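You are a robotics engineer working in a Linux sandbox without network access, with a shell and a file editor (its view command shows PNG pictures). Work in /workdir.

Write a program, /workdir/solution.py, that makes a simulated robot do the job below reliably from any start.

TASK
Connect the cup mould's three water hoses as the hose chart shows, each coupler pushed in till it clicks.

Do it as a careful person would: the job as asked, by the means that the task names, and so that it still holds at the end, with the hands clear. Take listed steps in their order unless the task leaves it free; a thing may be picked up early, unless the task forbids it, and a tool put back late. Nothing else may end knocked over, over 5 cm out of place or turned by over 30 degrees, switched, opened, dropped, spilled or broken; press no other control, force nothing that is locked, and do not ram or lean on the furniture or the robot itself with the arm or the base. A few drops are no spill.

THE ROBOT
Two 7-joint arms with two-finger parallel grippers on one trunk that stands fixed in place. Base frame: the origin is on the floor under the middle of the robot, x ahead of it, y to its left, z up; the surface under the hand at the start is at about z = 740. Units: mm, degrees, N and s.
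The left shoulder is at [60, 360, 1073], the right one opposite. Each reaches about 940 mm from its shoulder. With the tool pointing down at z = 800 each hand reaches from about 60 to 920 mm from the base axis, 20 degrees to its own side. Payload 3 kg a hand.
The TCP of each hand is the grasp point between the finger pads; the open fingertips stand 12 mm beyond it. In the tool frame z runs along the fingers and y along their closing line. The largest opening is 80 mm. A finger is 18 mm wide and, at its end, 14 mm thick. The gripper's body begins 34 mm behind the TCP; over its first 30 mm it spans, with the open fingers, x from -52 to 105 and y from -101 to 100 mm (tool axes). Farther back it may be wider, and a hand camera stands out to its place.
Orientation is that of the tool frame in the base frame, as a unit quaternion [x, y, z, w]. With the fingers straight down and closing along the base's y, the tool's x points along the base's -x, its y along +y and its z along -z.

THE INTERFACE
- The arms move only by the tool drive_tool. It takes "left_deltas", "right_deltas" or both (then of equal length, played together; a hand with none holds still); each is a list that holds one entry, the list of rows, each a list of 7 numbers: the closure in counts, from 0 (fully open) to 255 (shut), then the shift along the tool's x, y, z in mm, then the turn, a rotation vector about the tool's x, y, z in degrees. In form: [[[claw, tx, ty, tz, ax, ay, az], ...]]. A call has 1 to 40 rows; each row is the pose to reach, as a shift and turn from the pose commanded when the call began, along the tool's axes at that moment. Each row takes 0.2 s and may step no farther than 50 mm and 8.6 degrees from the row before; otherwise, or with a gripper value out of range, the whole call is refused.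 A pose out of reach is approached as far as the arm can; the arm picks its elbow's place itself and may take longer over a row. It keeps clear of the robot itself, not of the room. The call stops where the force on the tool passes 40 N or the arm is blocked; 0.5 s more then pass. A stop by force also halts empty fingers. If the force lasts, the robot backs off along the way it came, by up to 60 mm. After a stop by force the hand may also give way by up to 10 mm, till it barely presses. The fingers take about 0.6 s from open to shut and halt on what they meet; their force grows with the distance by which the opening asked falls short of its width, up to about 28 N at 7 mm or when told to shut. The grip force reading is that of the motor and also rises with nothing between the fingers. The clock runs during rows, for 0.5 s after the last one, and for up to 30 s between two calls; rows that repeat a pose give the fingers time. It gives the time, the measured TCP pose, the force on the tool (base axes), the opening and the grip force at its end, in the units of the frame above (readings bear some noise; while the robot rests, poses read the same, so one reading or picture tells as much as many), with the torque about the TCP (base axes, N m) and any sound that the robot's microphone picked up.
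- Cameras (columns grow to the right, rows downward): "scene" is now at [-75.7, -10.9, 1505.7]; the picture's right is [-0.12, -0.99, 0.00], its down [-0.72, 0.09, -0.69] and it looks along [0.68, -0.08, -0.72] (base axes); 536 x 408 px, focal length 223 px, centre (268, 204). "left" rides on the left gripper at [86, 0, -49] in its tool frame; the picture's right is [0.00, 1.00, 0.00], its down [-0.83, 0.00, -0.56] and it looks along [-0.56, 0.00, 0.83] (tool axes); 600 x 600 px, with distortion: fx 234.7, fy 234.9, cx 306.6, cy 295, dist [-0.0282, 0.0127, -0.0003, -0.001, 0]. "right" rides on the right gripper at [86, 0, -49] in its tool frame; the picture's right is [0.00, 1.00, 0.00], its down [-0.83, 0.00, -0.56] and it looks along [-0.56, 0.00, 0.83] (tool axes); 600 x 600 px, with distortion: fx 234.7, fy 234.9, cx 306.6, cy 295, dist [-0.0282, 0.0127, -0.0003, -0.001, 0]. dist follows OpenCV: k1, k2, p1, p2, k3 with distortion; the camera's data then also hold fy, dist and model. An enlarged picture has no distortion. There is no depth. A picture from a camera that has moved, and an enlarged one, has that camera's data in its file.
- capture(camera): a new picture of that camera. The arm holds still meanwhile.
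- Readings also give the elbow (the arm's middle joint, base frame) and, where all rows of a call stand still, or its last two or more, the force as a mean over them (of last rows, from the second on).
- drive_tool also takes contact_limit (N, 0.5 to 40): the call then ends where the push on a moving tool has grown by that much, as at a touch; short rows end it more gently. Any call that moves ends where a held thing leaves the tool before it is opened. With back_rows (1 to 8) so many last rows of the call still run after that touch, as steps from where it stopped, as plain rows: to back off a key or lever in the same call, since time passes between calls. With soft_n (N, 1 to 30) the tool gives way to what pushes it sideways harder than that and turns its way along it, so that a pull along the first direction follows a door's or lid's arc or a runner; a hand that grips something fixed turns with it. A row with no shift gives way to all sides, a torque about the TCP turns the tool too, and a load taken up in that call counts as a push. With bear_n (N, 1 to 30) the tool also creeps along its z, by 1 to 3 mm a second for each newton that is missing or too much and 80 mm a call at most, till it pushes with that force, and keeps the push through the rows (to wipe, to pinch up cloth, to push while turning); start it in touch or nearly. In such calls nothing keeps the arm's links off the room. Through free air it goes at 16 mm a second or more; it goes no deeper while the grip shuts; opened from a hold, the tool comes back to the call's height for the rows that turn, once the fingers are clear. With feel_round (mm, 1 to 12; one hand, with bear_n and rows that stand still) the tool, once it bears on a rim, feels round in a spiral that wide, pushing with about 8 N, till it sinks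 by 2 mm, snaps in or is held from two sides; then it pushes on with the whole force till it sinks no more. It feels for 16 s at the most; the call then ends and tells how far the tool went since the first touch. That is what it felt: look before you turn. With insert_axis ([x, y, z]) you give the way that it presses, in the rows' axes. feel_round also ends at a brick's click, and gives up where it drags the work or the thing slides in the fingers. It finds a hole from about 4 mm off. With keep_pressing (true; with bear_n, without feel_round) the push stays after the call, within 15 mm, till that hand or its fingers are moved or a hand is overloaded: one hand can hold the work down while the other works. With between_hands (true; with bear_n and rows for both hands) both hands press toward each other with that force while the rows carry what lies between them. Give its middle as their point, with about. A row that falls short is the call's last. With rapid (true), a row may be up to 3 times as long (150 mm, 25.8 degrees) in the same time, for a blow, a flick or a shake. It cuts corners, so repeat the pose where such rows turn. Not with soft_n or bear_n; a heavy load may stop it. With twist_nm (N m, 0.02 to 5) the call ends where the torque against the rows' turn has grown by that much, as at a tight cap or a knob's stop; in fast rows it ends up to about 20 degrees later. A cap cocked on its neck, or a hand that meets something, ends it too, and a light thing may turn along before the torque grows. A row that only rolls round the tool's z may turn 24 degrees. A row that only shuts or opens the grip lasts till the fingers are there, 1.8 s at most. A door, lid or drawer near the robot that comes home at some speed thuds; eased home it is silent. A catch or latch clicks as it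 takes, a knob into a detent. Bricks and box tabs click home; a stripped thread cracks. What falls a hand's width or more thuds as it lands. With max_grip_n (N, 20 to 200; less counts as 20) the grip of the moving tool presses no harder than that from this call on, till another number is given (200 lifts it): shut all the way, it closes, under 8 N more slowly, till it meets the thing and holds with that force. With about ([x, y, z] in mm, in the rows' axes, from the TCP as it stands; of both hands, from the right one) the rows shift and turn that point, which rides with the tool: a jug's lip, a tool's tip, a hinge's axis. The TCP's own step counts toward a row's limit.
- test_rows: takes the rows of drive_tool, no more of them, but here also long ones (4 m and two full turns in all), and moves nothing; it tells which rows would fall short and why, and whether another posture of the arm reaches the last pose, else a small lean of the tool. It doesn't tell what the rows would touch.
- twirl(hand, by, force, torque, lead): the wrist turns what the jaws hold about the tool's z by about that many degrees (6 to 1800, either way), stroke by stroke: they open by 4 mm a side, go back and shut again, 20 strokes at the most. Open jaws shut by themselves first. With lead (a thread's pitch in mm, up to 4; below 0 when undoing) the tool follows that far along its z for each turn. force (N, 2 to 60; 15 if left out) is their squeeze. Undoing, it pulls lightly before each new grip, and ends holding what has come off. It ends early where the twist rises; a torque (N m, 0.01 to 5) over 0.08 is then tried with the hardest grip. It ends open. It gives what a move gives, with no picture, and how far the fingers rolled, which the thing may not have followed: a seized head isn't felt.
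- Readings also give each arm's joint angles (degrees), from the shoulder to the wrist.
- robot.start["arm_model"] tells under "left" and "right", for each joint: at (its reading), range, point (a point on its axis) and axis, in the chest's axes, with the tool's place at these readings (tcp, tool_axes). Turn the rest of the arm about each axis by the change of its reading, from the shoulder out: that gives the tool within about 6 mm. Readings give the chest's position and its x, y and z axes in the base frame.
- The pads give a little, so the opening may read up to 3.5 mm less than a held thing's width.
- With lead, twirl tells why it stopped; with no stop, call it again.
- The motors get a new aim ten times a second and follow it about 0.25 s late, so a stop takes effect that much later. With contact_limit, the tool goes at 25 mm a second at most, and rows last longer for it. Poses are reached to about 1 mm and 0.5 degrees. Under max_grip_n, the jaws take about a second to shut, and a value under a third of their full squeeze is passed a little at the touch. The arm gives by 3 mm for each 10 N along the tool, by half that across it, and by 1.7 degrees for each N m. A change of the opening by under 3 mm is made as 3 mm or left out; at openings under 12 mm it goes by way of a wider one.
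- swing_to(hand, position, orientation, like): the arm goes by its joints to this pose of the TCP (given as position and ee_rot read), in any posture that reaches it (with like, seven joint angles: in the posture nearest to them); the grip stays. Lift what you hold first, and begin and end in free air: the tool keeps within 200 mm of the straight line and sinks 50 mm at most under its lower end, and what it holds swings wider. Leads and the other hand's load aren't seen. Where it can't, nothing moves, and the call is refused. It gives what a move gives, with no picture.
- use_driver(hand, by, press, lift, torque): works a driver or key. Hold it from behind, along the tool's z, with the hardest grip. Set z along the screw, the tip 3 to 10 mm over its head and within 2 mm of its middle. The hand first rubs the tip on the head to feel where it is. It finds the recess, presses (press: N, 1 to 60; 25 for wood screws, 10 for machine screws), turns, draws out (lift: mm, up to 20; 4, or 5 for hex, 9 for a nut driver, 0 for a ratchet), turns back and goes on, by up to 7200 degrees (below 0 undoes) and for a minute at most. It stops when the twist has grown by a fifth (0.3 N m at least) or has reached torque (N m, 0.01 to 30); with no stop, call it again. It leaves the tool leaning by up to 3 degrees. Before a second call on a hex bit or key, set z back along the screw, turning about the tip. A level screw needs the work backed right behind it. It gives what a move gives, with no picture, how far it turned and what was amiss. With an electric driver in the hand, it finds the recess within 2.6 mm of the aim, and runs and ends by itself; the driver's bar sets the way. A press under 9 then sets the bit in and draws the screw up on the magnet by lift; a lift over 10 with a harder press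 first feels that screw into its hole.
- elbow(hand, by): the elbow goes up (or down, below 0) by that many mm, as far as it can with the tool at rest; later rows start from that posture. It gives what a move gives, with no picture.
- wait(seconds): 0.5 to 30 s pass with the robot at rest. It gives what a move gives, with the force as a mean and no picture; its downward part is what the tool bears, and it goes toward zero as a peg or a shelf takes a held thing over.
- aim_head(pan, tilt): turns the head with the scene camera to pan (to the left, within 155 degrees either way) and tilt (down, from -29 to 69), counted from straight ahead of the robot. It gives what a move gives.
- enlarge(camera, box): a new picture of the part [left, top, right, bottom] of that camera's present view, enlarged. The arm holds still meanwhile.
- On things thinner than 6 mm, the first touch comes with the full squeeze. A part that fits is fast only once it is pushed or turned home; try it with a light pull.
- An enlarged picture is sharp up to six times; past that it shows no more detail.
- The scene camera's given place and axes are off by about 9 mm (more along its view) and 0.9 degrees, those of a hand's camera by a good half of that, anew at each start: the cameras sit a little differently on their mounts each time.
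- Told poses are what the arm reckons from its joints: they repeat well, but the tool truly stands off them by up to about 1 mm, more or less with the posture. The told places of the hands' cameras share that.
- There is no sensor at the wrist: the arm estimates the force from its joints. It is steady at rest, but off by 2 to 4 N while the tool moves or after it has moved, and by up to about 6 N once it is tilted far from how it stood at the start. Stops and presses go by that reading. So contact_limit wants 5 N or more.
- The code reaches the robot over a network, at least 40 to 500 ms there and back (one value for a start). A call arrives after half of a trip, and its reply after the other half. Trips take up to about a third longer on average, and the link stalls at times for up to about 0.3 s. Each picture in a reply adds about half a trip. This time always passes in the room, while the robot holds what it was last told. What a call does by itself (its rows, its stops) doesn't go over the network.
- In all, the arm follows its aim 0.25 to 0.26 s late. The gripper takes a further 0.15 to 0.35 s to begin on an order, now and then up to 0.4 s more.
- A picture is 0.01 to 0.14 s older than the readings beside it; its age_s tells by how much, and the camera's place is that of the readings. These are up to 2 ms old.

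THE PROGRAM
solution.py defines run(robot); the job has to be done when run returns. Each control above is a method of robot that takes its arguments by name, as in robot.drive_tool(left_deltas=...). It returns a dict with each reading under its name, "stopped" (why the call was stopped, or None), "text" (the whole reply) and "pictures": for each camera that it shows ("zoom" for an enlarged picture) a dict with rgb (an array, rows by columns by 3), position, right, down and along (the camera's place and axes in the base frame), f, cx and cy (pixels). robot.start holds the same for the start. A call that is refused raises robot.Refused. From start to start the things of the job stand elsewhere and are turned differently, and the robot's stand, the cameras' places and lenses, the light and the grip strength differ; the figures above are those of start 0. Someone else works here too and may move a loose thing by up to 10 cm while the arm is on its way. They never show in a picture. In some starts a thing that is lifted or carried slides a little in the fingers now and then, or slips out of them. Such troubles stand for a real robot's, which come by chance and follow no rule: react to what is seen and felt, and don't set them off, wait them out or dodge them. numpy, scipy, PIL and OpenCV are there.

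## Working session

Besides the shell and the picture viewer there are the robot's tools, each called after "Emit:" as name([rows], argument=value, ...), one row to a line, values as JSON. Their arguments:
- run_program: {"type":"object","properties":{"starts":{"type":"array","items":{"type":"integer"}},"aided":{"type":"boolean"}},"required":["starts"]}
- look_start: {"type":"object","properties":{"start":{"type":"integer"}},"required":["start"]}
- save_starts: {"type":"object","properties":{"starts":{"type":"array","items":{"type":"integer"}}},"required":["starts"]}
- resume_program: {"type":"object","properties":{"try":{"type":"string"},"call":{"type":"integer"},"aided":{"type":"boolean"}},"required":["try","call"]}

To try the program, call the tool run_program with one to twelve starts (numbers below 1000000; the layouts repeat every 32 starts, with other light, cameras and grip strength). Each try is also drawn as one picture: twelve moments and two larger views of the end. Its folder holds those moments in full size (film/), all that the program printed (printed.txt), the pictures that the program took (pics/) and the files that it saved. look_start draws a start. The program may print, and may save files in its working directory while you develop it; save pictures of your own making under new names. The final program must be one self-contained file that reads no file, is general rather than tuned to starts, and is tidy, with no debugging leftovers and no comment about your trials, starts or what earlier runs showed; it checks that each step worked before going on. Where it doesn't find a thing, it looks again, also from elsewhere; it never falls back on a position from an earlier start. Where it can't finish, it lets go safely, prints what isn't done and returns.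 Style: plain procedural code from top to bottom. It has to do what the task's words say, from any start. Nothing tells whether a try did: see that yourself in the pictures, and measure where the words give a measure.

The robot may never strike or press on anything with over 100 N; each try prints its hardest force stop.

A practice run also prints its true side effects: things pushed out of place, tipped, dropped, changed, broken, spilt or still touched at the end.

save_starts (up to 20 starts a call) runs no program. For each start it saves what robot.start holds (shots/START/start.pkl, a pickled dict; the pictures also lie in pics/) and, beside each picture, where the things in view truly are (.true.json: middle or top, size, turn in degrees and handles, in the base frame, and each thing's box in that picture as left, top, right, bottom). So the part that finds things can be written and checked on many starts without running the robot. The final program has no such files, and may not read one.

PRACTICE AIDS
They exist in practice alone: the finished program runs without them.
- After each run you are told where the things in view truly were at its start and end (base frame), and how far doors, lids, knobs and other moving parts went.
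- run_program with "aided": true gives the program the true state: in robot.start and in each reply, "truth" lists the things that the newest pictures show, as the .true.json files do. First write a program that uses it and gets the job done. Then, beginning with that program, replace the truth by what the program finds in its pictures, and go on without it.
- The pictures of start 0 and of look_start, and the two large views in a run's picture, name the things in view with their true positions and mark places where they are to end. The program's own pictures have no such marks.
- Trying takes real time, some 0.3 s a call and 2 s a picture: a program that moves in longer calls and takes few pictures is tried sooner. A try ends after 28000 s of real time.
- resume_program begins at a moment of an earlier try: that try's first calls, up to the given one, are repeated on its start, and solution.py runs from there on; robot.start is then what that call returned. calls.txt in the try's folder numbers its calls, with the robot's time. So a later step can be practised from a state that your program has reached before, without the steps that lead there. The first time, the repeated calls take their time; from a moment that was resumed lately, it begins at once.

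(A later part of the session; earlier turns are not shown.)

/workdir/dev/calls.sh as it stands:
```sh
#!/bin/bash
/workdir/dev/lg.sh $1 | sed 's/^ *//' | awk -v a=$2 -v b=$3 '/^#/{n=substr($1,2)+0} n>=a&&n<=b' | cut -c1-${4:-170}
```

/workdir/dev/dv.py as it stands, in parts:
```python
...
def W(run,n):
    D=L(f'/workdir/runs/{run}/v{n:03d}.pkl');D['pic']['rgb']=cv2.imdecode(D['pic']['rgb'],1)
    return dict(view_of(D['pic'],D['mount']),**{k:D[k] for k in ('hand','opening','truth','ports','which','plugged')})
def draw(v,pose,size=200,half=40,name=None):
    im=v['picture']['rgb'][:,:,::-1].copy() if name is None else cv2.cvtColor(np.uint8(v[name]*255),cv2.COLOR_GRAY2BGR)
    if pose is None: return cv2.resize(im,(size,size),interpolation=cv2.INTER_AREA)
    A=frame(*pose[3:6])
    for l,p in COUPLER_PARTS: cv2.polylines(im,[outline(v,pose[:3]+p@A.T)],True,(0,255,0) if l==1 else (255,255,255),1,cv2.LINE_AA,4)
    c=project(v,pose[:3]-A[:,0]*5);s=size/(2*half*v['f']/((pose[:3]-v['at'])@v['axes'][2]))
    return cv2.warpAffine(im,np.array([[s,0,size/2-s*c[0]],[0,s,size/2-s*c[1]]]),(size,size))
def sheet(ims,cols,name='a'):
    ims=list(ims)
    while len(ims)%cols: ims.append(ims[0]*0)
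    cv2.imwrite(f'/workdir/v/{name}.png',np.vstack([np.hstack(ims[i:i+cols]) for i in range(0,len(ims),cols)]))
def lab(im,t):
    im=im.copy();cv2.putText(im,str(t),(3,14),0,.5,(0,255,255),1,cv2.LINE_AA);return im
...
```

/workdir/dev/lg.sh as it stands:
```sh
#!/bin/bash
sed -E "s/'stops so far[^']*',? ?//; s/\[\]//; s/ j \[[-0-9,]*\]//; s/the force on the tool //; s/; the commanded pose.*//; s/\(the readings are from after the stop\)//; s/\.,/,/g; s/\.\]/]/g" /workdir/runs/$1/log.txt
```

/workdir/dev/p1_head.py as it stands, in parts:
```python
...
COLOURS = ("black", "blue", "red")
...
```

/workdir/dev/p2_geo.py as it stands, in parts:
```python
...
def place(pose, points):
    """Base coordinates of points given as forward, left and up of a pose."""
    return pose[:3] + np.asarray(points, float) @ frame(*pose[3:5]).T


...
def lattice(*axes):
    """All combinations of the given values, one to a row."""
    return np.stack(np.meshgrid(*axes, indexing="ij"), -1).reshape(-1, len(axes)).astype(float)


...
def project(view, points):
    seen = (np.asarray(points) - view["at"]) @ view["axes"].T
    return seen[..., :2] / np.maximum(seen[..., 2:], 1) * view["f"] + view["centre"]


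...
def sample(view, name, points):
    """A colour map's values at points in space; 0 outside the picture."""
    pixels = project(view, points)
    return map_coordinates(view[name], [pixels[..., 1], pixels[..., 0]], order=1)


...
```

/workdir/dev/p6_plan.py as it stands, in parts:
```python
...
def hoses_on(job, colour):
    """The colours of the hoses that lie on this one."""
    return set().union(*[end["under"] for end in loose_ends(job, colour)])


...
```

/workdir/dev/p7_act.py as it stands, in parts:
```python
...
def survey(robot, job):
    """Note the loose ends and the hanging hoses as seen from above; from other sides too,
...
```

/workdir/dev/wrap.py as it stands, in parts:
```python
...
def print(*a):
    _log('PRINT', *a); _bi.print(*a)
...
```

Emit:
run_program(starts=[33,34,35,38,40,42,44,46,49,52,54,57])

```text
start 33: the program ran to its end; ended at 417 s after 223 calls; force stops 0; side effects: none; picture: runs/019_start33/film.png
truly, at the start (base frame, mm): blue hose middle [521.0, 245.0, 745.0]; blue coupler middle [646.0, 263.0, 749.0], turned -17.0 degrees; blue coupler middle [613.0, 159.0, 749.0], turned -19.0 degrees; black hose middle [512.0, 138.0, 748.0]; black coupler middle [617.0, 102.0, 750.0], turned -121.0 degrees; black coupler middle [623.0, 133.0, 749.0], turned -144.0 degrees; red hose middle [499.0, -95.0, 745.0]; red coupler middle [652.0, -92.0, 749.0], turned -33.0 degrees; red coupler middle [561.0, -234.0, 749.0], turned -32.0 degrees
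truly, at the end (base frame, mm): blue hose middle [606.0, 64.0, 775.0]; blue coupler middle [714.0, 148.0, 790.0], turned -85.0 degrees; blue coupler middle [714.0, -20.0, 790.0], turned -87.0 degrees; black hose middle [603.0, -139.0, 778.0]; black coupler middle [715.0, -200.0, 790.0], turned -118.0 degrees; black coupler middle [714.0, -80.0, 790.0], turned 93.0 degrees; red hose middle [617.0, 35.0, 784.0]; red coupler middle [714.0, 212.0, 790.0], turned -86.0 degrees; red coupler middle [714.0, -139.0, 790.0], turned -91.0 degrees; steel dowel middle [646.0, -605.0, 768.0], turned -90.0 degrees; steel dowel middle [590.0, -605.0, 768.0], turned -90.0 degrees; dowel block middle [618.0, -605.0, 751.0], turned -90.0 degrees; finger pad middle [508.0, -616.0, 755.0], turned -90.0 degrees; gripper finger middle [508.0, -728.0, 780.0], turned 90.0 degrees; riser block middle [548.0, 770.0, 762.0], turned -90.0 degrees; locating ring middle [703.0, 817.0, 745.0], turned -90.0 degrees
All three hoses are connected.

start 34: the program ran to its end; ended at 394 s after 203 calls; force stops 0; side effects: none; picture: runs/019_start34/film.png
truly, at the start (base frame, mm): blue hose middle [508.0, 193.0, 745.0]; blue coupler middle [626.0, 235.0, 749.0], turned -6.0 degrees; blue coupler middle [614.0, 126.0, 749.0], turned -8.0 degrees; black hose middle [535.0, 21.0, 745.0]; black coupler middle [657.0, 51.0, 749.0], turned -12.0 degrees; black coupler middle [634.0, -57.0, 749.0], turned -11.0 degrees; red hose middle [603.0, -202.0, 745.0]; red coupler middle [731.0, -116.0, 749.0], turned 5.0 degrees; red coupler middle [732.0, -287.0, 749.0], turned -14.0 degrees; steel dowel middle [640.0, -605.0, 768.0], turned -90.0 degrees; steel dowel middle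 [696.0, -605.0, 768.0], turned -90.0 degrees; finger pad middle [558.0, -616.0, 755.0], turned -90.0 degrees; dowel block middle [668.0, -605.0, 751.0], turned -90.0 degrees
truly, at the end (base frame, mm): blue hose middle [656.0, 64.0, 773.0]; blue coupler middle [764.0, 148.0, 790.0], turned -84.0 degrees; blue coupler middle [764.0, -20.0, 790.0], turned -75.0 degrees; black hose middle [653.0, -140.0, 774.0]; black coupler middle [764.0, -80.0, 790.0], turned -89.0 degrees; black coupler middle [765.0, -200.0, 790.0], turned -59.0 degrees; red hose middle [667.0, 36.0, 781.0]; red coupler middle [764.0, 212.0, 790.0], turned -83.0 degrees; red coupler middle [764.0, -139.0, 790.0], turned -50.0 degrees; steel dowel middle [640.0, -605.0, 768.0], turned -90.0 degrees; steel dowel middle [696.0, -605.0, 768.0], turned -90.0 degrees; dowel block middle [668.0, -605.0, 751.0], turned -90.0 degrees; finger pad middle [558.0, -616.0, 755.0], turned -90.0 degrees; gripper finger middle [558.0, -728.0, 780.0], turned 90.0 degrees; riser block middle [598.0, 770.0, 762.0], turned -90.0 degrees; riser block middle [598.0, 845.0, 762.0], turned -90.0 degrees
All three hoses are connected.

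start 35: the program ran to its end; ended at 365 s after 213 calls; force stops 0; side effects: none; picture: runs/019_start35/film.png
truly, at the start (base frame, mm): blue hose middle [539.0, 234.0, 745.0]; blue coupler middle [635.0, 315.0, 749.0], turned 15.0 degrees; blue coupler middle [662.0, 208.0, 749.0], turned 12.0 degrees; black hose middle [528.0, 69.0, 745.0]; black coupler middle [621.0, 154.0, 749.0], turned 17.0 degrees; black coupler middle [652.0, 49.0, 749.0], turned 18.0 degrees; red hose middle [678.0, -226.0, 745.0]; red coupler middle [725.0, -79.0, 749.0], turned 44.0 degrees; red coupler middle [831.0, -212.0, 749.0], turned 25.0 degrees; steel dowel middle [640.0, -505.0, 768.0], turned -90.0 degrees; steel dowel middle [696.0, -505.0, 768.0], turned -90.0 degrees; finger pad middle [558.0, -516.0, 755.0], turned -90.0 degrees; dowel block middle [668.0, -505.0, 751.0], turned -90.0 degrees
truly, at the end (base frame, mm): blue hose middle [656.0, 164.0, 773.0]; blue coupler middle [764.0, 248.0, 790.0], turned -89.0 degrees; blue coupler middle [764.0, 80.0, 790.0], turned -87.0 degrees; black hose middle [653.0, -40.0, 774.0]; black coupler middle [764.0, 20.0, 790.0], turned -87.0 degrees; black coupler middle [764.0, -100.0, 790.0], turned -74.0 degrees; red hose middle [667.0, 136.0, 781.0]; red coupler middle [764.0, 312.0, 790.0], turned -86.0 degrees; red coupler middle [764.0, -39.0, 790.0], turned 87.0 degrees; steel dowel middle [640.0, -505.0, 768.0], turned -90.0 degrees; steel dowel middle [696.0, -505.0, 768.0], turned -90.0 degrees; dowel block middle [668.0, -505.0, 751.0], turned -90.0 degrees; finger pad middle [558.0, -516.0, 755.0], turned -90.0 degrees; gripper finger middle [558.0, -628.0, 780.0], turned 90.0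 degrees; gripper finger middle [558.0, -811.0, 780.0], turned -90.0 degrees; riser block middle [598.0, 870.0, 762.0], turned -90.0 degrees
All three hoses are connected.

start 38: the program ran to its end; ended at 460 s after 286 calls; force stops 0; side effects: none; picture: runs/019_start38/film.png
truly, at the start (base frame, mm): blue hose middle [504.0, 221.0, 745.0]; blue coupler middle [603.0, 299.0, 749.0], turned 13.0 degrees; blue coupler middle [626.0, 192.0, 749.0], turned 10.0 degrees; black hose middle [523.0, -69.0, 747.0]; black coupler middle [627.0, -5.0, 749.0], turned -9.0 degrees; black coupler middle [643.0, -103.0, 749.0], turned -30.0 degrees; red hose middle [535.0, -157.0, 745.0]; red coupler middle [656.0, -61.0, 749.0], turned 7.0 degrees; red coupler middle [670.0, -231.0, 749.0], turned -8.0 degrees; steel dowel middle [590.0, -555.0, 768.0], turned -90.0 degrees; steel dowel middle [646.0, -555.0, 768.0], turned -90.0 degrees; finger pad middle [508.0, -566.0, 755.0], turned -90.0 degrees; dowel block middle [618.0, -555.0, 751.0], turned -90.0 degrees
truly, at the end (base frame, mm): blue hose middle [606.0, 114.0, 774.0]; blue coupler middle [714.0, 198.0, 790.0], turned -86.0 degrees; blue coupler middle [714.0, 30.0, 790.0], turned -78.0 degrees; black hose middle [604.0, -90.0, 772.0]; black coupler middle [714.0, -30.0, 790.0], turned -88.0 degrees; black coupler middle [715.0, -150.0, 790.0], turned 68.0 degrees; red hose middle [617.0, 86.0, 782.0]; red coupler middle [714.0, 262.0, 790.0], turned -85.0 degrees; red coupler middle [714.0, -89.0, 790.0], turned -91.0 degrees; steel dowel middle [646.0, -555.0, 768.0], turned -90.0 degrees; steel dowel middle [590.0, -555.0, 768.0], turned -90.0 degrees; dowel block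 middle [618.0, -555.0, 751.0], turned -90.0 degrees; finger pad middle [508.0, -566.0, 755.0], turned -90.0 degrees; gripper finger middle [508.0, -678.0, 780.0], turned 90.0 degrees; riser block middle [548.0, 820.0, 762.0], turned -90.0 degrees; gripper finger middle [508.0, -861.0, 780.0], turned -90.0 degrees
All three hoses are connected.

start 40: the program ran to its end; ended at 355 s after 204 calls; force stops 0; side effects: none; picture: runs/019_start40/film.png
truly, at the start (base frame, mm): blue hose middle [547.0, 145.0, 745.0]; blue coupler middle [652.0, 213.0, 749.0], turned 7.0 degrees; blue coupler middle [666.0, 104.0, 749.0], turned 5.0 degrees; black hose middle [554.0, 91.0, 747.0]; black coupler middle [661.0, 157.0, 749.0], turned 24.0 degrees; black coupler middle [671.0, 55.0, 749.0], turned 24.0 degrees; red hose middle [524.0, -69.0, 745.0]; red coupler middle [662.0, -1.0, 749.0], turned -3.0 degrees; red coupler middle [640.0, -170.0, 749.0], turned -9.0 degrees; steel dowel middle [590.0, -505.0, 768.0], turned -90.0 degrees; steel dowel middle [646.0, -505.0, 768.0], turned -90.0 degrees; dowel block middle [618.0, -505.0, 751.0], turned -90.0 degrees; finger pad middle [508.0, -516.0, 755.0], turned -90.0 degrees
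truly, at the end (base frame, mm): blue hose middle [606.0, 165.0, 773.0]; blue coupler middle [714.0, 248.0, 790.0], turned -86.0 degrees; blue coupler middle [714.0, 80.0, 790.0], turned 88.0 degrees; black hose middle [603.0, -41.0, 774.0]; black coupler middle [714.0, 20.0, 790.0], turned -88.0 degrees; black coupler middle [714.0, -100.0, 790.0], turned -86.0 degrees; red hose middle [617.0, 136.0, 781.0]; red coupler middle [714.0, 312.0, 790.0], turned -87.0 degrees; red coupler middle [714.0, -39.0, 790.0], turned 88.0 degrees; steel dowel middle [646.0, -505.0, 768.0], turned -90.0 degrees; steel dowel middle [590.0, -505.0, 768.0], turned -90.0 degrees; dowel block middle [618.0, -505.0, 751.0], turned -90.0 degrees; finger pad middle [508.0, -516.0, 755.0], turned -90.0 degrees; gripper finger middle [508.0, -628.0, 780.0], turned 90.0 degrees; gripper finger middle [508.0, -811.0, 780.0], turned -90.0 degrees; leaflet middle [922.0, -720.0, 873.0], turned -90.0 degrees
All three hoses are connected.

start 42: the program ran to its end; ended at 342 s after 208 calls; force stops 0; side effects: none; picture: runs/019_start42/film.png
truly, at the start (base frame, mm): blue hose middle [461.0, 156.0, 745.0]; blue coupler middle [579.0, 199.0, 749.0], turned -5.0 degrees; blue coupler middle [568.0, 89.0, 749.0], turned -8.0 degrees; black hose middle [554.0, -13.0, 745.0]; black coupler middle [648.0, 71.0, 749.0], turned 16.0 degrees; black coupler middle [677.0, -35.0, 749.0], turned 18.0 degrees; red hose middle [461.0, -160.0, 745.0]; red coupler middle [594.0, -161.0, 749.0], turned -39.0 degrees; red coupler middle [564.0, -259.0, 749.0], turned -29.0 degrees; steel dowel middle [646.0, -605.0, 768.0], turned -90.0 degrees; steel dowel middle [590.0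, -605.0, 768.0], turned -90.0 degrees
truly, at the end (base frame, mm): blue hose middle [606.0, 64.0, 771.0]; blue coupler middle [714.0, 148.0, 789.0], turned -72.0 degrees; blue coupler middle [714.0, -20.0, 790.0], turned -72.0 degrees; black hose middle [603.0, -140.0, 772.0]; black coupler middle [714.0, -80.0, 790.0], turned -75.0 degrees; black coupler middle [714.0, -200.0, 789.0], turned -71.0 degrees; red hose middle [617.0, 36.0, 780.0]; red coupler middle [714.0, 212.0, 790.0], turned -85.0 degrees; red coupler middle [714.0, -139.0, 790.0], turned -80.0 degrees; steel dowel middle [646.0, -605.0, 768.0], turned -90.0 degrees; steel dowel middle [590.0, -605.0, 768.0], turned -90.0 degrees; dowel block middle [618.0, -605.0, 751.0], turned -90.0 degrees; finger pad middle [508.0, -616.0, 755.0], turned -90.0 degrees; gripper finger middle [508.0, -728.0, 780.0], turned 90.0 degrees; riser block middle [548.0, 770.0, 762.0], turned -90.0 degrees; locating ring middle [703.0, 817.0, 745.0], turned -90.0 degrees
All three hoses are connected.

start 44: the program ran to its end; ended at 397 s after 203 calls; force stops 0; side effects: none; picture: runs/019_start44/film.png
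truly, at the start (base frame, mm): blue hose middle [411.0, -12.0, 745.0]; blue coupler middle [515.0, 71.0, 749.0], turned 28.0 degrees; blue coupler middle [529.0, -83.0, 757.0], turned -19.0 degrees; black hose middle [469.0, -113.0, 749.0]; black coupler middle [593.0, -107.0, 749.0], turned -95.0 degrees; black coupler middle [557.0, -195.0, 750.0], turned 166.0 degrees; red hose middle [503.0, -209.0, 745.0]; red coupler middle [655.0, -183.0, 749.0], turned -24.0 degrees; red coupler middle [585.0, -338.0, 749.0], turned -24.0 degrees
truly, at the end (base frame, mm): blue hose middle [606.0, 14.0, 773.0]; blue coupler middle [714.0, 98.0, 790.0], turned -81.0 degrees; blue coupler middle [714.0, -70.0, 790.0], turned 80.0 degrees; black hose middle [603.0, -190.0, 774.0]; black coupler middle [714.0, -130.0, 790.0], turned -87.0 degrees; black coupler middle [713.0, -251.0, 790.0], turned -74.0 degrees; red hose middle [617.0, -14.0, 781.0]; red coupler middle [714.0, 161.0, 790.0], turned -84.0 degrees; red coupler middle [714.0, -190.0, 790.0], turned -88.0 degrees; steel dowel middle [646.0, -655.0, 768.0], turned -90.0 degrees; steel dowel middle [590.0, -655.0, 768.0], turned -90.0 degrees; dowel block middle [618.0, -655.0, 751.0], turned -90.0 degrees; finger pad middle [508.0, -666.0, 755.0], turned -90.0 degrees; riser block middle [548.0, 720.0, 762.0], turned -90.0 degrees; locating ring middle [703.0, 767.0, 745.0], turned -90.0 degrees; riser block middle [548.0, 795.0, 762.0], turned -90.0 degrees
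All three hoses are connected.

start 46: the program ran to its end; ended at 434 s after 203 calls; force stops 0; side effects: none; picture: runs/019_start46/film.png
truly, at the start (base frame, mm): blue hose middle [535.0, 245.0, 745.0]; blue coupler middle [651.0, 294.0, 749.0], turned -2.0 degrees; blue coupler middle [645.0, 184.0, 749.0], turned -5.0 degrees; black hose middle [444.0, -86.0, 745.0]; black coupler middle [535.0, 0.0, 749.0], turned 17.0 degrees; black coupler middle [568.0, -104.0, 749.0], turned 13.0 degrees; red hose middle [529.0, -211.0, 745.0]; red coupler middle [648.0, -113.0, 749.0], turned 8.0 degrees; red coupler middle [666.0, -282.0, 749.0], turned -5.0 degrees; steel dowel middle [590.0, -555.0, 768.0], turned -90.0 degrees; steel dowel middle [646.0, -555.0, 768.0], turned -90.0 degrees; finger pad middle [508.0, -566.0, 755.0], turned -90.0 degrees; dowel block middle [618.0, -555.0, 751.0], turned -90.0 degrees; hose chart middle [938.0, 35.0, 873.0], turned -88.0 degrees
truly, at the end (base frame, mm): blue hose middle [606.0, 114.0, 773.0]; blue coupler middle [714.0, 198.0, 790.0], turned -85.0 degrees; blue coupler middle [714.0, 30.0, 790.0], turned -79.0 degrees; black hose middle [603.0, -90.0, 774.0]; black coupler middle [714.0, -30.0, 790.0], turned -83.0 degrees; black coupler middle [715.0, -150.0, 790.0], turned -83.0 degrees; red hose middle [617.0, 86.0, 781.0]; red coupler middle [714.0, 262.0, 790.0], turned -87.0 degrees; red coupler middle [714.0, -89.0, 790.0], turned 86.0 degrees; steel dowel middle [646.0, -555.0, 768.0], turned -90.0 degrees; steel dowel middle [590.0, -555.0, 768.0], turned -90.0 degrees; dowel block middle [618.0, -555.0, 751.0], turned -90.0 degrees; finger pad middle [508.0, -566.0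, 755.0], turned -90.0 degrees; gripper finger middle [508.0, -678.0, 780.0], turned 90.0 degrees; riser block middle [548.0, 820.0, 762.0], turned -90.0 degrees; gripper finger middle [508.0, -861.0, 780.0], turned -90.0 degrees
All three hoses are connected.

start 49: the program ran to its end; ended at 393 s after 218 calls; force stops 0; side effects: none; picture: runs/019_start49/film.png
truly, at the start (base frame, mm): blue hose middle [482.0, 78.0, 745.0]; blue coupler middle [575.0, 156.0, 749.0], turned 12.0 degrees; blue coupler middle [609.0, 56.0, 749.0], turned -15.0 degrees; black hose middle [497.0, 106.0, 754.0]; black coupler middle [630.0, 101.0, 751.0], turned 125.0 degrees; black coupler middle [544.0, -20.0, 750.0], turned 133.0 degrees; red hose middle [529.0, -241.0, 745.0]; red coupler middle [612.0, -111.0, 749.0], turned 29.0 degrees; red coupler middle [681.0, -267.0, 749.0], turned 10.0 degrees; steel dowel middle [590.0, -555.0, 768.0], turned -90.0 degrees; finger pad middle [508.0, -566.0, 755.0], turned -90.0 degrees
truly, at the end (base frame, mm): blue hose middle [606.0, 114.0, 773.0]; blue coupler middle [714.0, 198.0, 790.0], turned -81.0 degrees; blue coupler middle [714.0, 30.0, 790.0], turned 88.0 degrees; black hose middle [603.0, -90.0, 774.0]; black coupler middle [714.0, -30.0, 790.0], turned -88.0 degrees; black coupler middle [714.0, -150.0, 790.0], turned -76.0 degrees; red hose middle [617.0, 85.0, 781.0]; red coupler middle [714.0, 261.0, 790.0], turned -86.0 degrees; red coupler middle [714.0, -90.0, 790.0], turned 88.0 degrees; steel dowel middle [646.0, -555.0, 768.0], turned -90.0 degrees; steel dowel middle [590.0, -555.0, 768.0], turned -90.0 degrees; dowel block middle [618.0, -555.0, 751.0], turned -90.0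 degrees; finger pad middle [508.0, -566.0, 755.0], turned -90.0 degrees; gripper finger middle [508.0, -679.0, 780.0], turned 90.0 degrees; riser block middle [548.0, 820.0, 762.0], turned -90.0 degrees; gripper finger middle [508.0, -861.0, 780.0], turned -90.0 degrees
All three hoses are connected.

start 52: the program ran to its end; ended at 472 s after 250 calls; force stops 0; side effects: none; picture: runs/019_start52/film.png
truly, at the start (base frame, mm): blue hose middle [532.0, -60.0, 751.0]; blue coupler middle [628.0, 10.0, 750.0], turned -170.0 degrees; blue coupler middle [654.0, -65.0, 750.0], turned -158.0 degrees; black hose middle [557.0, -48.0, 745.0]; black coupler middle [680.0, -40.0, 749.0], turned -24.0 degrees; black coupler middle [641.0, -144.0, 749.0], turned -24.0 degrees; red hose middle [513.0, -373.0, 745.0]; red coupler middle [624.0, -266.0, 749.0], turned 15.0 degrees; red coupler middle [655.0, -433.0, 749.0], turned -4.0 degrees
truly, at the end (base frame, mm): blue hose middle [606.0, -34.0, 773.0]; blue coupler middle [714.0, 48.0, 790.0], turned -88.0 degrees; blue coupler middle [714.0, -120.0, 790.0], turned 66.0 degrees; black hose middle [603.0, -240.0, 774.0]; black coupler middle [714.0, -180.0, 790.0], turned -88.0 degrees; black coupler middle [715.0, -300.0, 790.0], turned -84.0 degrees; red hose middle [617.0, -64.0, 781.0]; red coupler middle [714.0, 111.0, 790.0], turned -69.0 degrees; red coupler middle [714.0, -239.0, 790.0], turned -51.0 degrees; riser block middle [548.0, 670.0, 762.0], turned -90.0 degrees; steel dowel middle [646.0, -705.0, 768.0], turned -90.0 degrees; steel dowel middle [590.0, -705.0, 768.0], turned -90.0 degrees; dowel block middle [618.0, -705.0, 751.0], turned -90.0 degrees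; locating ring middle [703.0, 717.0, 745.0], turned -90.0 degrees; finger pad middle [508.0, -716.0, 755.0], turned -90.0 degrees; riser block middle [548.0, 745.0, 762.0], turned -90.0 degrees
All three hoses are connected.

start 54: the program ran to its end; ended at 368 s after 218 calls; force stops 0; side effects: none; picture: runs/019_start54/film.png
truly, at the start (base frame, mm): blue hose middle [444.0, 29.0, 745.0]; blue coupler middle [559.0, 80.0, 749.0], turned -2.0 degrees; blue coupler middle [556.0, -30.0, 749.0], turned -3.0 degrees; black hose middle [553.0, -308.0, 749.0]; black coupler middle [502.0, -179.0, 749.0], turned 149.0 degrees; black coupler middle [417.0, -315.0, 749.0], turned -141.0 degrees; red hose middle [525.0, -289.0, 745.0]; red coupler middle [665.0, -224.0, 749.0], turned -30.0 degrees; red coupler middle [638.0, -393.0, 749.0], turned -11.0 degrees
truly, at the end (base frame, mm): blue hose middle [606.0, 14.0, 775.0]; blue coupler middle [714.0, 98.0, 790.0], turned -87.0 degrees; blue coupler middle [714.0, -70.0, 790.0], turned -82.0 degrees; black hose middle [603.0, -190.0, 777.0]; black coupler middle [714.0, -250.0, 790.0], turned -92.0 degrees; black coupler middle [714.0, -130.0, 790.0], turned 93.0 degrees; red hose middle [617.0, -16.0, 784.0]; red coupler middle [714.0, 161.0, 790.0], turned -87.0 degrees; red coupler middle [714.0, -190.0, 790.0], turned -99.0 degrees; steel dowel middle [646.0, -655.0, 768.0], turned -90.0 degrees; steel dowel middle [590.0, -655.0, 768.0], turned -90.0 degrees; dowel block middle [618.0, -655.0, 751.0], turned -90.0 degrees; finger pad middle [508.0, -666.0, 755.0], turned -90.0 degrees; riser block middle [548.0, 720.0, 762.0], turned -90.0 degrees; locating ring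 middle [703.0, 767.0, 745.0], turned -90.0 degrees; riser block middle [548.0, 795.0, 762.0], turned -90.0 degrees
All three hoses are connected.

start 57: the program ran to its end; ended at 1652 s after 1037 calls; force stops 0; side effects: none; picture: runs/019_start57/film.png
truly, at the start (base frame, mm): blue hose middle [522.0, 110.0, 747.0]; blue coupler middle [593.0, 211.0, 749.0], turned 26.0 degrees; blue coupler middle [648.0, 118.0, 749.0], turned 40.0 degrees; black hose middle [508.0, 38.0, 746.0]; black coupler middle [631.0, 43.0, 750.0], turned 156.0 degrees; black coupler middle [591.0, -59.0, 749.0], turned -23.0 degrees; red hose middle [527.0, -230.0, 745.0]; red coupler middle [630.0, -116.0, 749.0], turned 19.0 degrees; red coupler middle [672.0, -281.0, 749.0], turned 0.0 degrees; steel dowel middle [590.0, -605.0, 768.0], turned -90.0 degrees; steel dowel middle [646.0, -605.0, 768.0], turned -90.0 degrees; dowel block middle [618.0, -605.0, 751.0], turned -90.0 degrees; finger pad middle [508.0, -616.0, 755.0], turned -90.0 degrees
truly, at the end (base frame, mm): blue hose middle [650.0, 24.0, 781.0]; blue coupler middle [714.0, 147.0, 790.0], turned 89.0 degrees; blue coupler middle [714.0, -19.0, 790.0], turned 61.0 degrees; black hose middle [603.0, -140.0, 773.0]; black coupler middle [714.0, -80.0, 790.0], turned -87.0 degrees; black coupler middle [715.0, -200.0, 790.0], turned -69.0 degrees; red hose middle [617.0, 36.0, 779.0]; red coupler middle [714.0, 212.0, 790.0], turned -85.0 degrees; red coupler middle [714.0, -139.0, 790.0], turned 87.0 degrees; steel dowel middle [646.0, -605.0, 768.0], turned -90.0 degrees; steel dowel middle [590.0, -605.0, 768.0], turned -90.0 degrees; dowel block middle [618.0, -605.0,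 751.0], turned -90.0 degrees; finger pad middle [508.0, -616.0, 755.0], turned -90.0 degrees; gripper finger middle [508.0, -728.0, 780.0], turned 90.0 degrees; riser block middle [548.0, 770.0, 762.0], turned -90.0 degrees; locating ring middle [703.0, 817.0, 745.0], turned -90.0 degrees
Not done: the blue hose isn't in port FLOW.
```

```bash
cd /workdir/dev; python3 sm.py 019
```

```text
== 33 | 32 clear:R | 47 plug:4 | 64 r:4 ok | 86 r:2 ok | 106 l:1 ok | 128 l:F ok | 148 plug:R | 165 l:R ok | 188 r:3 ok | CHECK DONE 223
== 34 | 32 clear:R | 47 r:4 ok | 67 r:2 ok | 87 l:1 ok | 109 l:F ok | 129 r:R | 146 l:R ok | 168 r:3 ok | CHECK DONE 203
== 35 | 38 clear:R | 53 r:4 ok | 73 l:2 ok | 95 l:1 ok | 115 l:F ok | 135 r:R | 151 l:R again ok | 178 r:3 ok | CHECK DONE 213
== 38 | 32 r:4 ok | 52 clear:R | 67 r:2 ok | 87 l:1 ok | 109 l:F ok | 129 r:R | 145 l:R ok | 168 r:3 ok | CHECK 3.00 !push_home | 222 plug:4? pop#233 | CHECK | 251 r:4 ok | CHECK DONE 286
== 40 | 32 clear:R | 49 r:4 ok | 71 plug:2 | 88 l:2 ok | 108 l:F ok | 128 l:1 ok | 148 l:R ok | 169 r:3 ok | CHECK DONE 204
== 42 | 32 clear:R | 47 r:4 ok | 67 r:2 ok | 87 l:1 ok | 109 l:F again ok | 133 plug:R | 150 l:R ok | 173 r:3 ok | CHECK DONE 208
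== 44 | 32 r:4 ok | 52 clear:R | 67 r:2 ok | 87 l:F ok | 109 r:1 ok | 131 r:R | 145 l:R ok | 168 r:3 ok | CHECK 2.00 DONE 203
== 46 | 32 clear:R | 47 r:4 ok | 67 r:2 ok | 87 l:1 ok | 109 l:F ok | 129 r:R | 145 l:R ok | 168 r:3 ok | CHECK DONE 203
== 49 | 32 clear:R | 47 r:4 ok | 67 plug:2 | 82 r:2 ok | 102 l:F ok | 124 l:1 ok | 144 r:R | 160 l:R ok | 183 r:3 ok | CHECK DONE 218
== 52 | 32 clear:F !drag | 46 clear:F | 63 clear:1 | 80 clear:1 | 95 clear:R | 112 r:4 ok | 132 r:2 ok | 152 r:1 ok | 172 l:F ok | 194 r:R ok | 217 r:3 ok | CHECK DONE 250
== 54 | 32 turn:2 | 47 r:2 ok | 67 clear:R | 82 r:4 ok | 102 r:1 ok | 122 l:F ok | 144 r:R | 161 l:R ok | 183 r:3 ok | CHECK DONE 218
== 57 | 32 clear:R | 47 r:4 ok | 67 clear:1 nohose !drag | 76 plug:2 | 93 clear:1 nohose !drag | 100 plug:2 !drag | 113 clear:R | 128 clear:1 nohose !drag | 135 plug:2 | 150 l:F ok | 181 plug:2 | 198 r:2 ok | 218 plug:1 | 244 plug:1? | 268 plug:1? | 292 plug:1? | 313 l:1 !pick_up | 333 plug:1? !drag | 355 plug:1? | 379 plug:1 thud#387 | 403 plug:1 | 424 l:1 !pick_up | 444 plug:1? !drag | 466 plug:1? | 490 plug:1 | 514 plug:1? | 538 plug:1? | 562 plug:1? !drag | 581 l:1 !pick_up | 601 plug:1? | 622 l:1 !pick_up | 642 plug:1? | 663 l:1 !pick_up | 683 plug:1? !drag | 704 plug:1? | 719 l:1 !pick_up | 731 l:1 !pick_up | 743 l:1 !pick_up | 754 l:1 ok | 774 r:R | 790 l:R ok | 813 r:3 ok | CHECK 2.50 !push_home | 867 plug:F?=None | 879 plug:F?=None | 891 plug:F?=None | 903 plug:F?=None | 915 plug:F?=None | 927 plug:F?=None | 939 plug:F?=None | 951 plug:F?=None | 963 plug:F?=None | 975 plug:F?=None | 987 plug:F?=None | 999 plug:F?=None | 1011 plug:F?=None | 1023 plug:F?=None | 1035 plug:F?=None PRINT Not done: the blue hose isn't in port FLOW. 1037
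```

```bash
cd /workdir/dev; python3 sv.py 019_start57:32,67,93,113,135,150,181,198,218,244,313,403; cp ../v/a.png ../v/b.png; grep -h "gap_at" ../runs/019_start{38,44,57}/log.txt | awk '{print $3,$4,$NF}' | tr '\n' ';'; echo; grep -h "gap_at" ../runs/01[5-9]_*/log.txt | awk '{print $4,$NF}' | sort | uniq -c | tr -s ' \n' ' '
```

```text
view189 black 3.00;view200 red 0.00;view202 black 0.00;view206 blue 0.00;view208 blue 0.00;view210 red 0.50;view238 red 0.00;view240 black 0.50;view244 blue 0.00;view246 blue 0.00;view248 red 0.50;view272 black 0.50;view274 red 0.00;view276 black 0.00;view280 blue -0.50;view282 blue 0.00;view284 red 1.00;view189 black 2.00;view191 red 0.50;view193 black 0.50;view195 blue 0.00;view199 blue -0.50;view201 red 0.00;view834 black 0.00;view836 red -1.00;view838 black 0.00;view840 blue 0.00;view844 blue 2.50;view855 red -0.50;
 19 black -0.50 1 black -1.00 1 black -1.50 37 black 0.00 26 black 0.50 4 black 1.00 1 black 1.50 3 black 2.00 1 black 3.00 1 black None 31 blue -0.50 19 blue -1.00 7 blue -1.50 25 blue 0.00 6 blue 0.50 3 blue 1.00 2 blue 1.50 1 blue 2.50 26 red -0.50 14 red -1.00 2 red -1.50 30 red 0.00 14 red 0.50 8 red 1.00 
```

View /workdir/v/b.png

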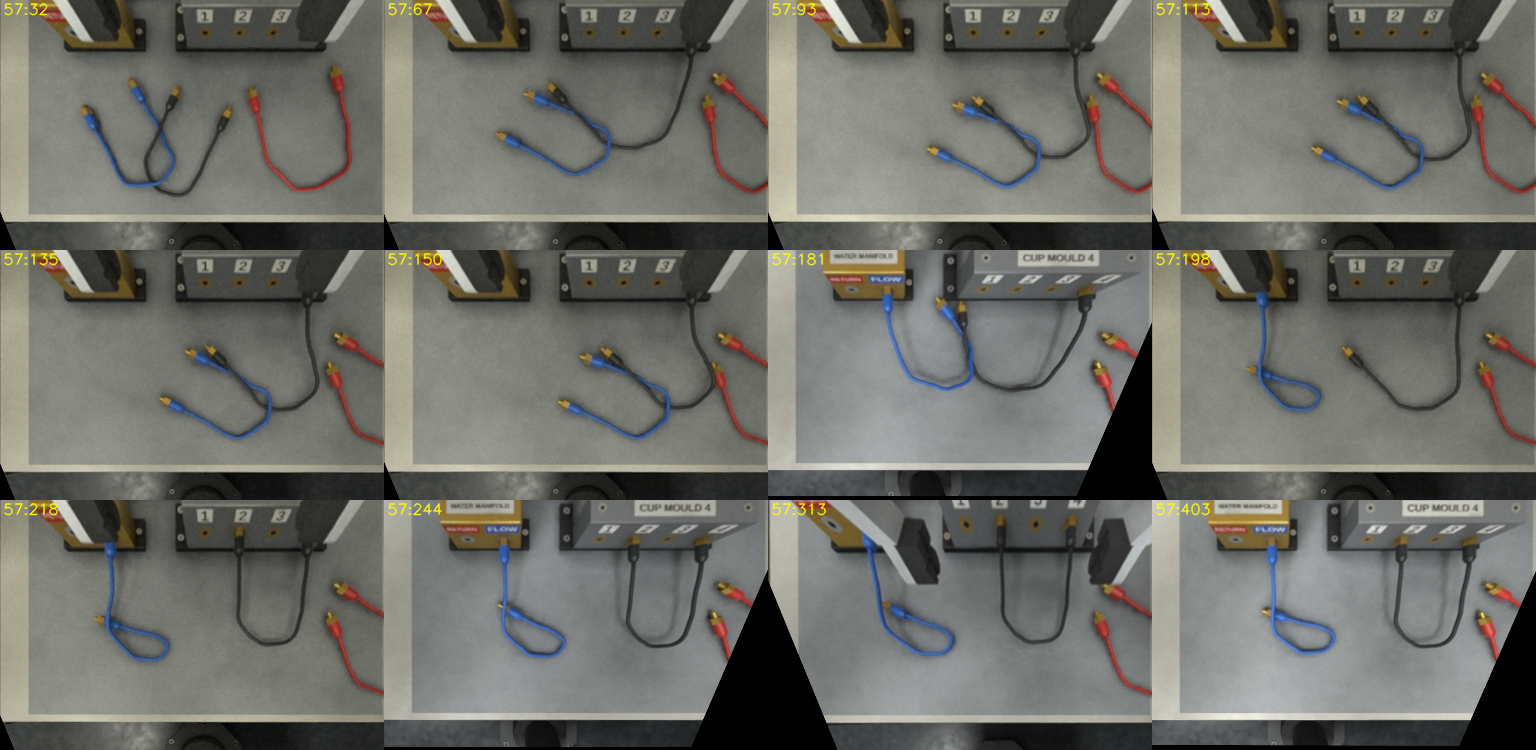

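```bash
cd /workdir/dev; (./calls.sh 019_start57 182 195 200; ./calls.sh 019_start57 218 258 200;  ./calls.sh 019_start57 379 391 200) | grep -E "plan_drag|centre_on|c=255|heard" | sed "s/{'max_grip_n': 40}//; s/(arr[^-]*->/->/"| cut -c1-200; cat > t16.py <<'E'
from dv import *
ims=[]
for a in sys.argv[1:]:
    run=a.split(':')[0]
    for n in eval('['+a.split(':')[1]+']'):
        ims.append(lab(draw(W(run,n),None,300),f'{run[9:]}:{n}'))
sheet(ims,5)
E
python3 t16.py 019_start38:189,272 019_start44:189 019_start57:844,840,220,222,246,248,315
```

```text
= centre_on_hose (view185 view187) black [613.7,-11.2,746,24,0] [461.6,34.8,1113] -> [614,-18.4,754,-6,0] 
#191 t=326.6 r n=2 c=255 [614.2,-18,759.5,-6.2,0.2] F [1.4,0.4,3.4] op 6.2  
#192 t=329.4 r n=10 c=255 [541.6,-72.7,778.6,23.8,-0.1] F [7.1,6.7,0.8] op 6.4  
#193 t=331.6 r n=6 c=255 [542.7,-70.5,760.6,23.7,0.3] F [4.7,6.4,0.4] op 6.2 {'contact_limit': 8} ["stopped in row 6 (right hand): changed by as much as was asked
= centre_on_hose (view222 view224) blue [570.5,133.5,746,70.8,0] [468.1,-23.5,1112.4] -> [569.4,131.8,750,75.8,0] 
#228 t=394.9 l n=2 c=255 [568.8,131.5,753,75.6,0] F [-1.4,1.3,2.4] op 6.2  
#229 t=397.2 l n=8 c=255 [580.2,70.8,777,45,0.2] F [-1.8,1.8,-0.1] op 6.2  
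#230 t=399.2 l n=6 c=255 [580,70.5,755.6,45.1,0.1] F [-2.1,1,2.2] op 6.2 {'contact_limit': 8} 
= plan_drag  blue[607,141,63]/69?>1 plug -> (left [586.1,99.5,753.5,63.8,0] [583.3,40.8,753.5,50.8,0]) 
= centre_on_hose (view246 view248) blue [586.1,99.5,746,63.8,0] [460.4,34.9,1113.1] -> [584.5,99.6,748,63.8,0] 
#252 t=429.2 l n=2 c=255 [584.2,99.1,753.5,63.8,0.1] F [-0.4,1,1.5] op 5.9  
#253 t=432.1 l n=11 c=255 [582.8,41.3,823.3,50.8,-0.2] F [-0.1,2.1,-1.1] op 5.9  
#254 t=436.3 l n=17 c=255 [583.5,41.5,755.8,50.8,0.2] F [-0.4,2.6,0.9] op 5.9 {'contact_limit': 8} 
= centre_on_hose (view381 view383) blue [583.6,115.4,746,72.5,0] [571.3,125.4,1113.7] -> [581.6,116,748,72.5,0] 
#387 t=644.2 l n=2 c=255 [581.6,116.2,753.1,72.5,-0.2] F [-0.1,1.2,-0.1] op 6.2  ['heard: thud']
#388 t=646.5 l n=8 c=255 [584.1,55.5,777.5,54.7,0.4] F [0.3,2.6,-0.6] op 6.2  
#389 t=648.4 l n=6 c=255 [584.2,55.3,755.9,54.8,0.1] F [-0.3,0.4,1.3] op 6.2 {'contact_limit': 8} Traceback (most recent call last):
  File "/workdir/dev/t16.py", line 6, in <module>
    ims.append(lab(draw(W(run,n),None,300),f'{run[9:]}:{n}'))
                        ~^^^^^^^
  File "/workdir/dev/dv.py", line 6, in W
    D=L(f'/workdir/runs/{run}/v{n:03d}.pkl');D['pic']['rgb']=cv2.imdecode(D['pic']['rgb'],1)
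  File "/workdir/dev/dv.py", line 4, in L
    def L(f): return pickle.load(open(f,'rb'))
                                 ~~~~^^^^^^^^
FileNotFoundError: [Errno 2] No such file or directory: '/workdir/runs/019_start57/v220.pkl'
```

View /workdir/v/a.png

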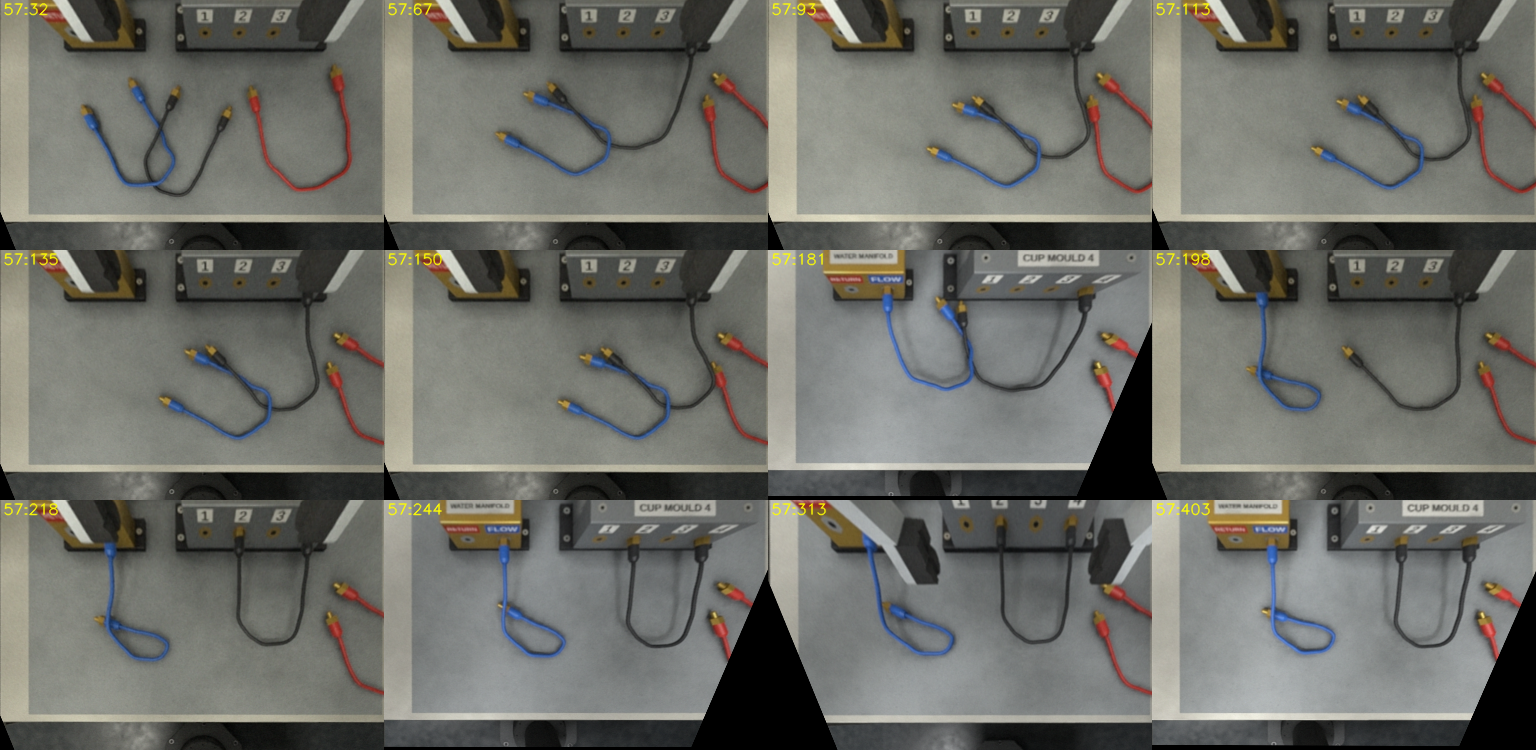

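```bash
cd /workdir/dev; python3 t16.py 019_start38:189,272 019_start44:189 019_start57:844,840,185,187,222,774,867
```

```text
(no output)
```

View /workdir/v/a.png

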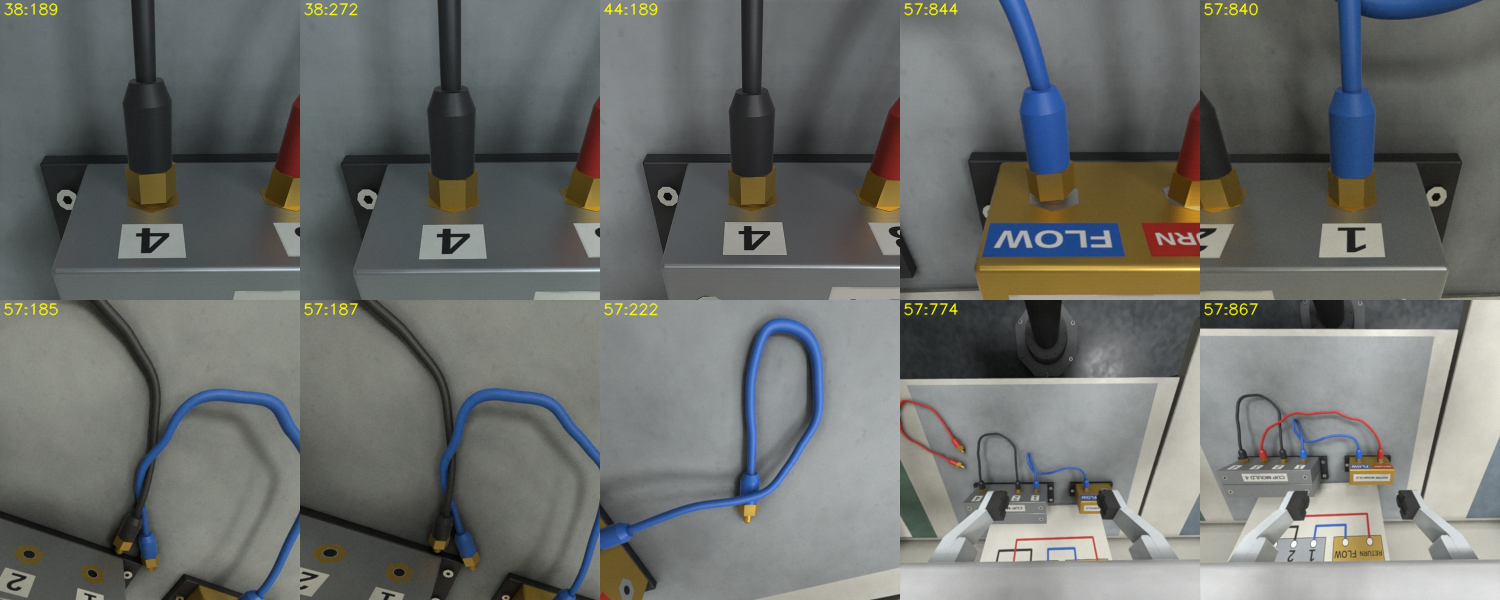

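```bash
cd /workdir/dev; python3 sm.py 016_start25 014_start8 015_start12; cat > t17.py <<'E'
from dv import *
import dv
ims=[]
for r in sorted(glob.glob('/workdir/runs/01[4-9]_start*')+glob.glob('/workdir/runs/02?_start*')):
    run=os.path.basename(r)
    m=re.search(r'#(\d+) t=\S+ swing .*\n\s*< survey',open(r+'/log.txt').read())
    if not m: continue
    n=int(m[1])+1
    v=W(run,n); row=v['ports']; job=dict(chart={'black':['2','4'],'blue':['FLOW','1'],'red':['RETURN','3']},inner={'black','blue'},row=row,middle=np.mean([row['RETURN'],row['4']],0),plugged=set(v['plugged']),drags=[],misses=[],hand='left')
    dv.swing=lambda *a:0; dv.look=lambda *a:v
    survey(None,job)
    if not any(a in hoses_on(job,b) and b in hoses_on(job,a) for a,b in itertools.combinations(COLOURS,2)): continue
    print(run)
    for e in job['ends']:
        sh={o:sample(v,o,e['hose'][:,:3]) for o in COLOURS}
        for o in e['under']: d=sh[o]-sh[e['colour']]; print('  ',e['port'],len(d),o,[(int(i),round(float(d[i]),1)) for i in np.flatnonzero(d>.2)])
    xs,ys=np.arange(-20,-330,-1),np.arange(220,-160,-1)
    g=place(job['middle'],lattice(xs,ys,[-44])).reshape(len(xs),-1,3)
    px=project(v,g).astype(np.float32); ims.append(lab(cv2.remap(v['picture']['rgb'][:,:,::-1].copy(),px[...,0],px[...,1],2),run))
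sheet(ims,4)
E
python3 t17.py
```

```text
== 25 | 30 clear:R | 45 r:4 ok | 65 l:F ok | 87 clear:1 | 104 r:2 ok | 124 r:1 ok | 144 r:R | 158 l:R ok | 181 r:3 ok | CHECK DONE 216
== 8 | 30 clear:R | 45 r:4 ok | 67 plug:2 | 82 l:2 ok | 102 l:F ok | 122 l:1 ok | 142 plug:R | 157 l:R ok | 180 r:3 ok | CHECK DONE 215
== 12 | 30 r:4 ok | 50 clear:R | 65 plug:2 | 80 plug:2 | 98 r:2 ok | 118 l:F ok | 140 r:1 ok | 162 r:R | 176 l:R ok | 199 r:3 ok | CHECK DONE 234
014_start12
   2 63 blue [(8, 1.0), (9, 1.0), (10, 1.0), (11, 1.0), (12, 0.9)]
   4 63 blue [(52, 0.7), (53, 1.0), (54, 1.0), (55, 1.0), (56, 0.7)]
   FLOW 64 black [(49, 0.3)]
   1 64 black [(15, 0.5)]
014_start8
   4 63 blue [(35, 0.2)]
   FLOW 69 black [(38, 0.4)]
   1 65 black [(27, 0.5)]
015_start12
   2 63 blue [(7, 0.8), (8, 1.0), (9, 1.0), (10, 1.0), (11, 1.0)]
   4 63 blue [(52, 0.8), (53, 1.0), (54, 1.0), (55, 1.0), (56, 1.0)]
   FLOW 63 black [(49, 0.6)]
   1 64 black [(15, 0.2)]
   RETURN 76 black [(35, 0.4)]
   3 77 black [(42, 0.7)]
016_start25
   2 63 blue [(27, 1.0), (28, 0.8)]
   4 63 blue [(35, 0.6), (36, 1.0)]
   FLOW 65 black [(53, 0.7)]
   1 65 black [(12, 1.0)]
019_start44
   2 63 blue [(8, 1.0), (9, 1.0), (10, 1.0), (11, 0.8)]
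   4 63 blue [(52, 0.3), (53, 1.0), (54, 1.0), (55, 1.0), (56, 0.4)]
   FLOW 64 black [(49, 0.3)]
   1 64 black [(15, 0.3)]
   RETURN 77 black [(36, 0.9)]
019_start57
   2 63 blue [(27, 1.0), (28, 0.3)]
   4 63 blue [(35, 0.8), (36, 1.0)]
   FLOW 65 black [(54, 0.8)]
   1 64 black [(12, 0.9)]
```

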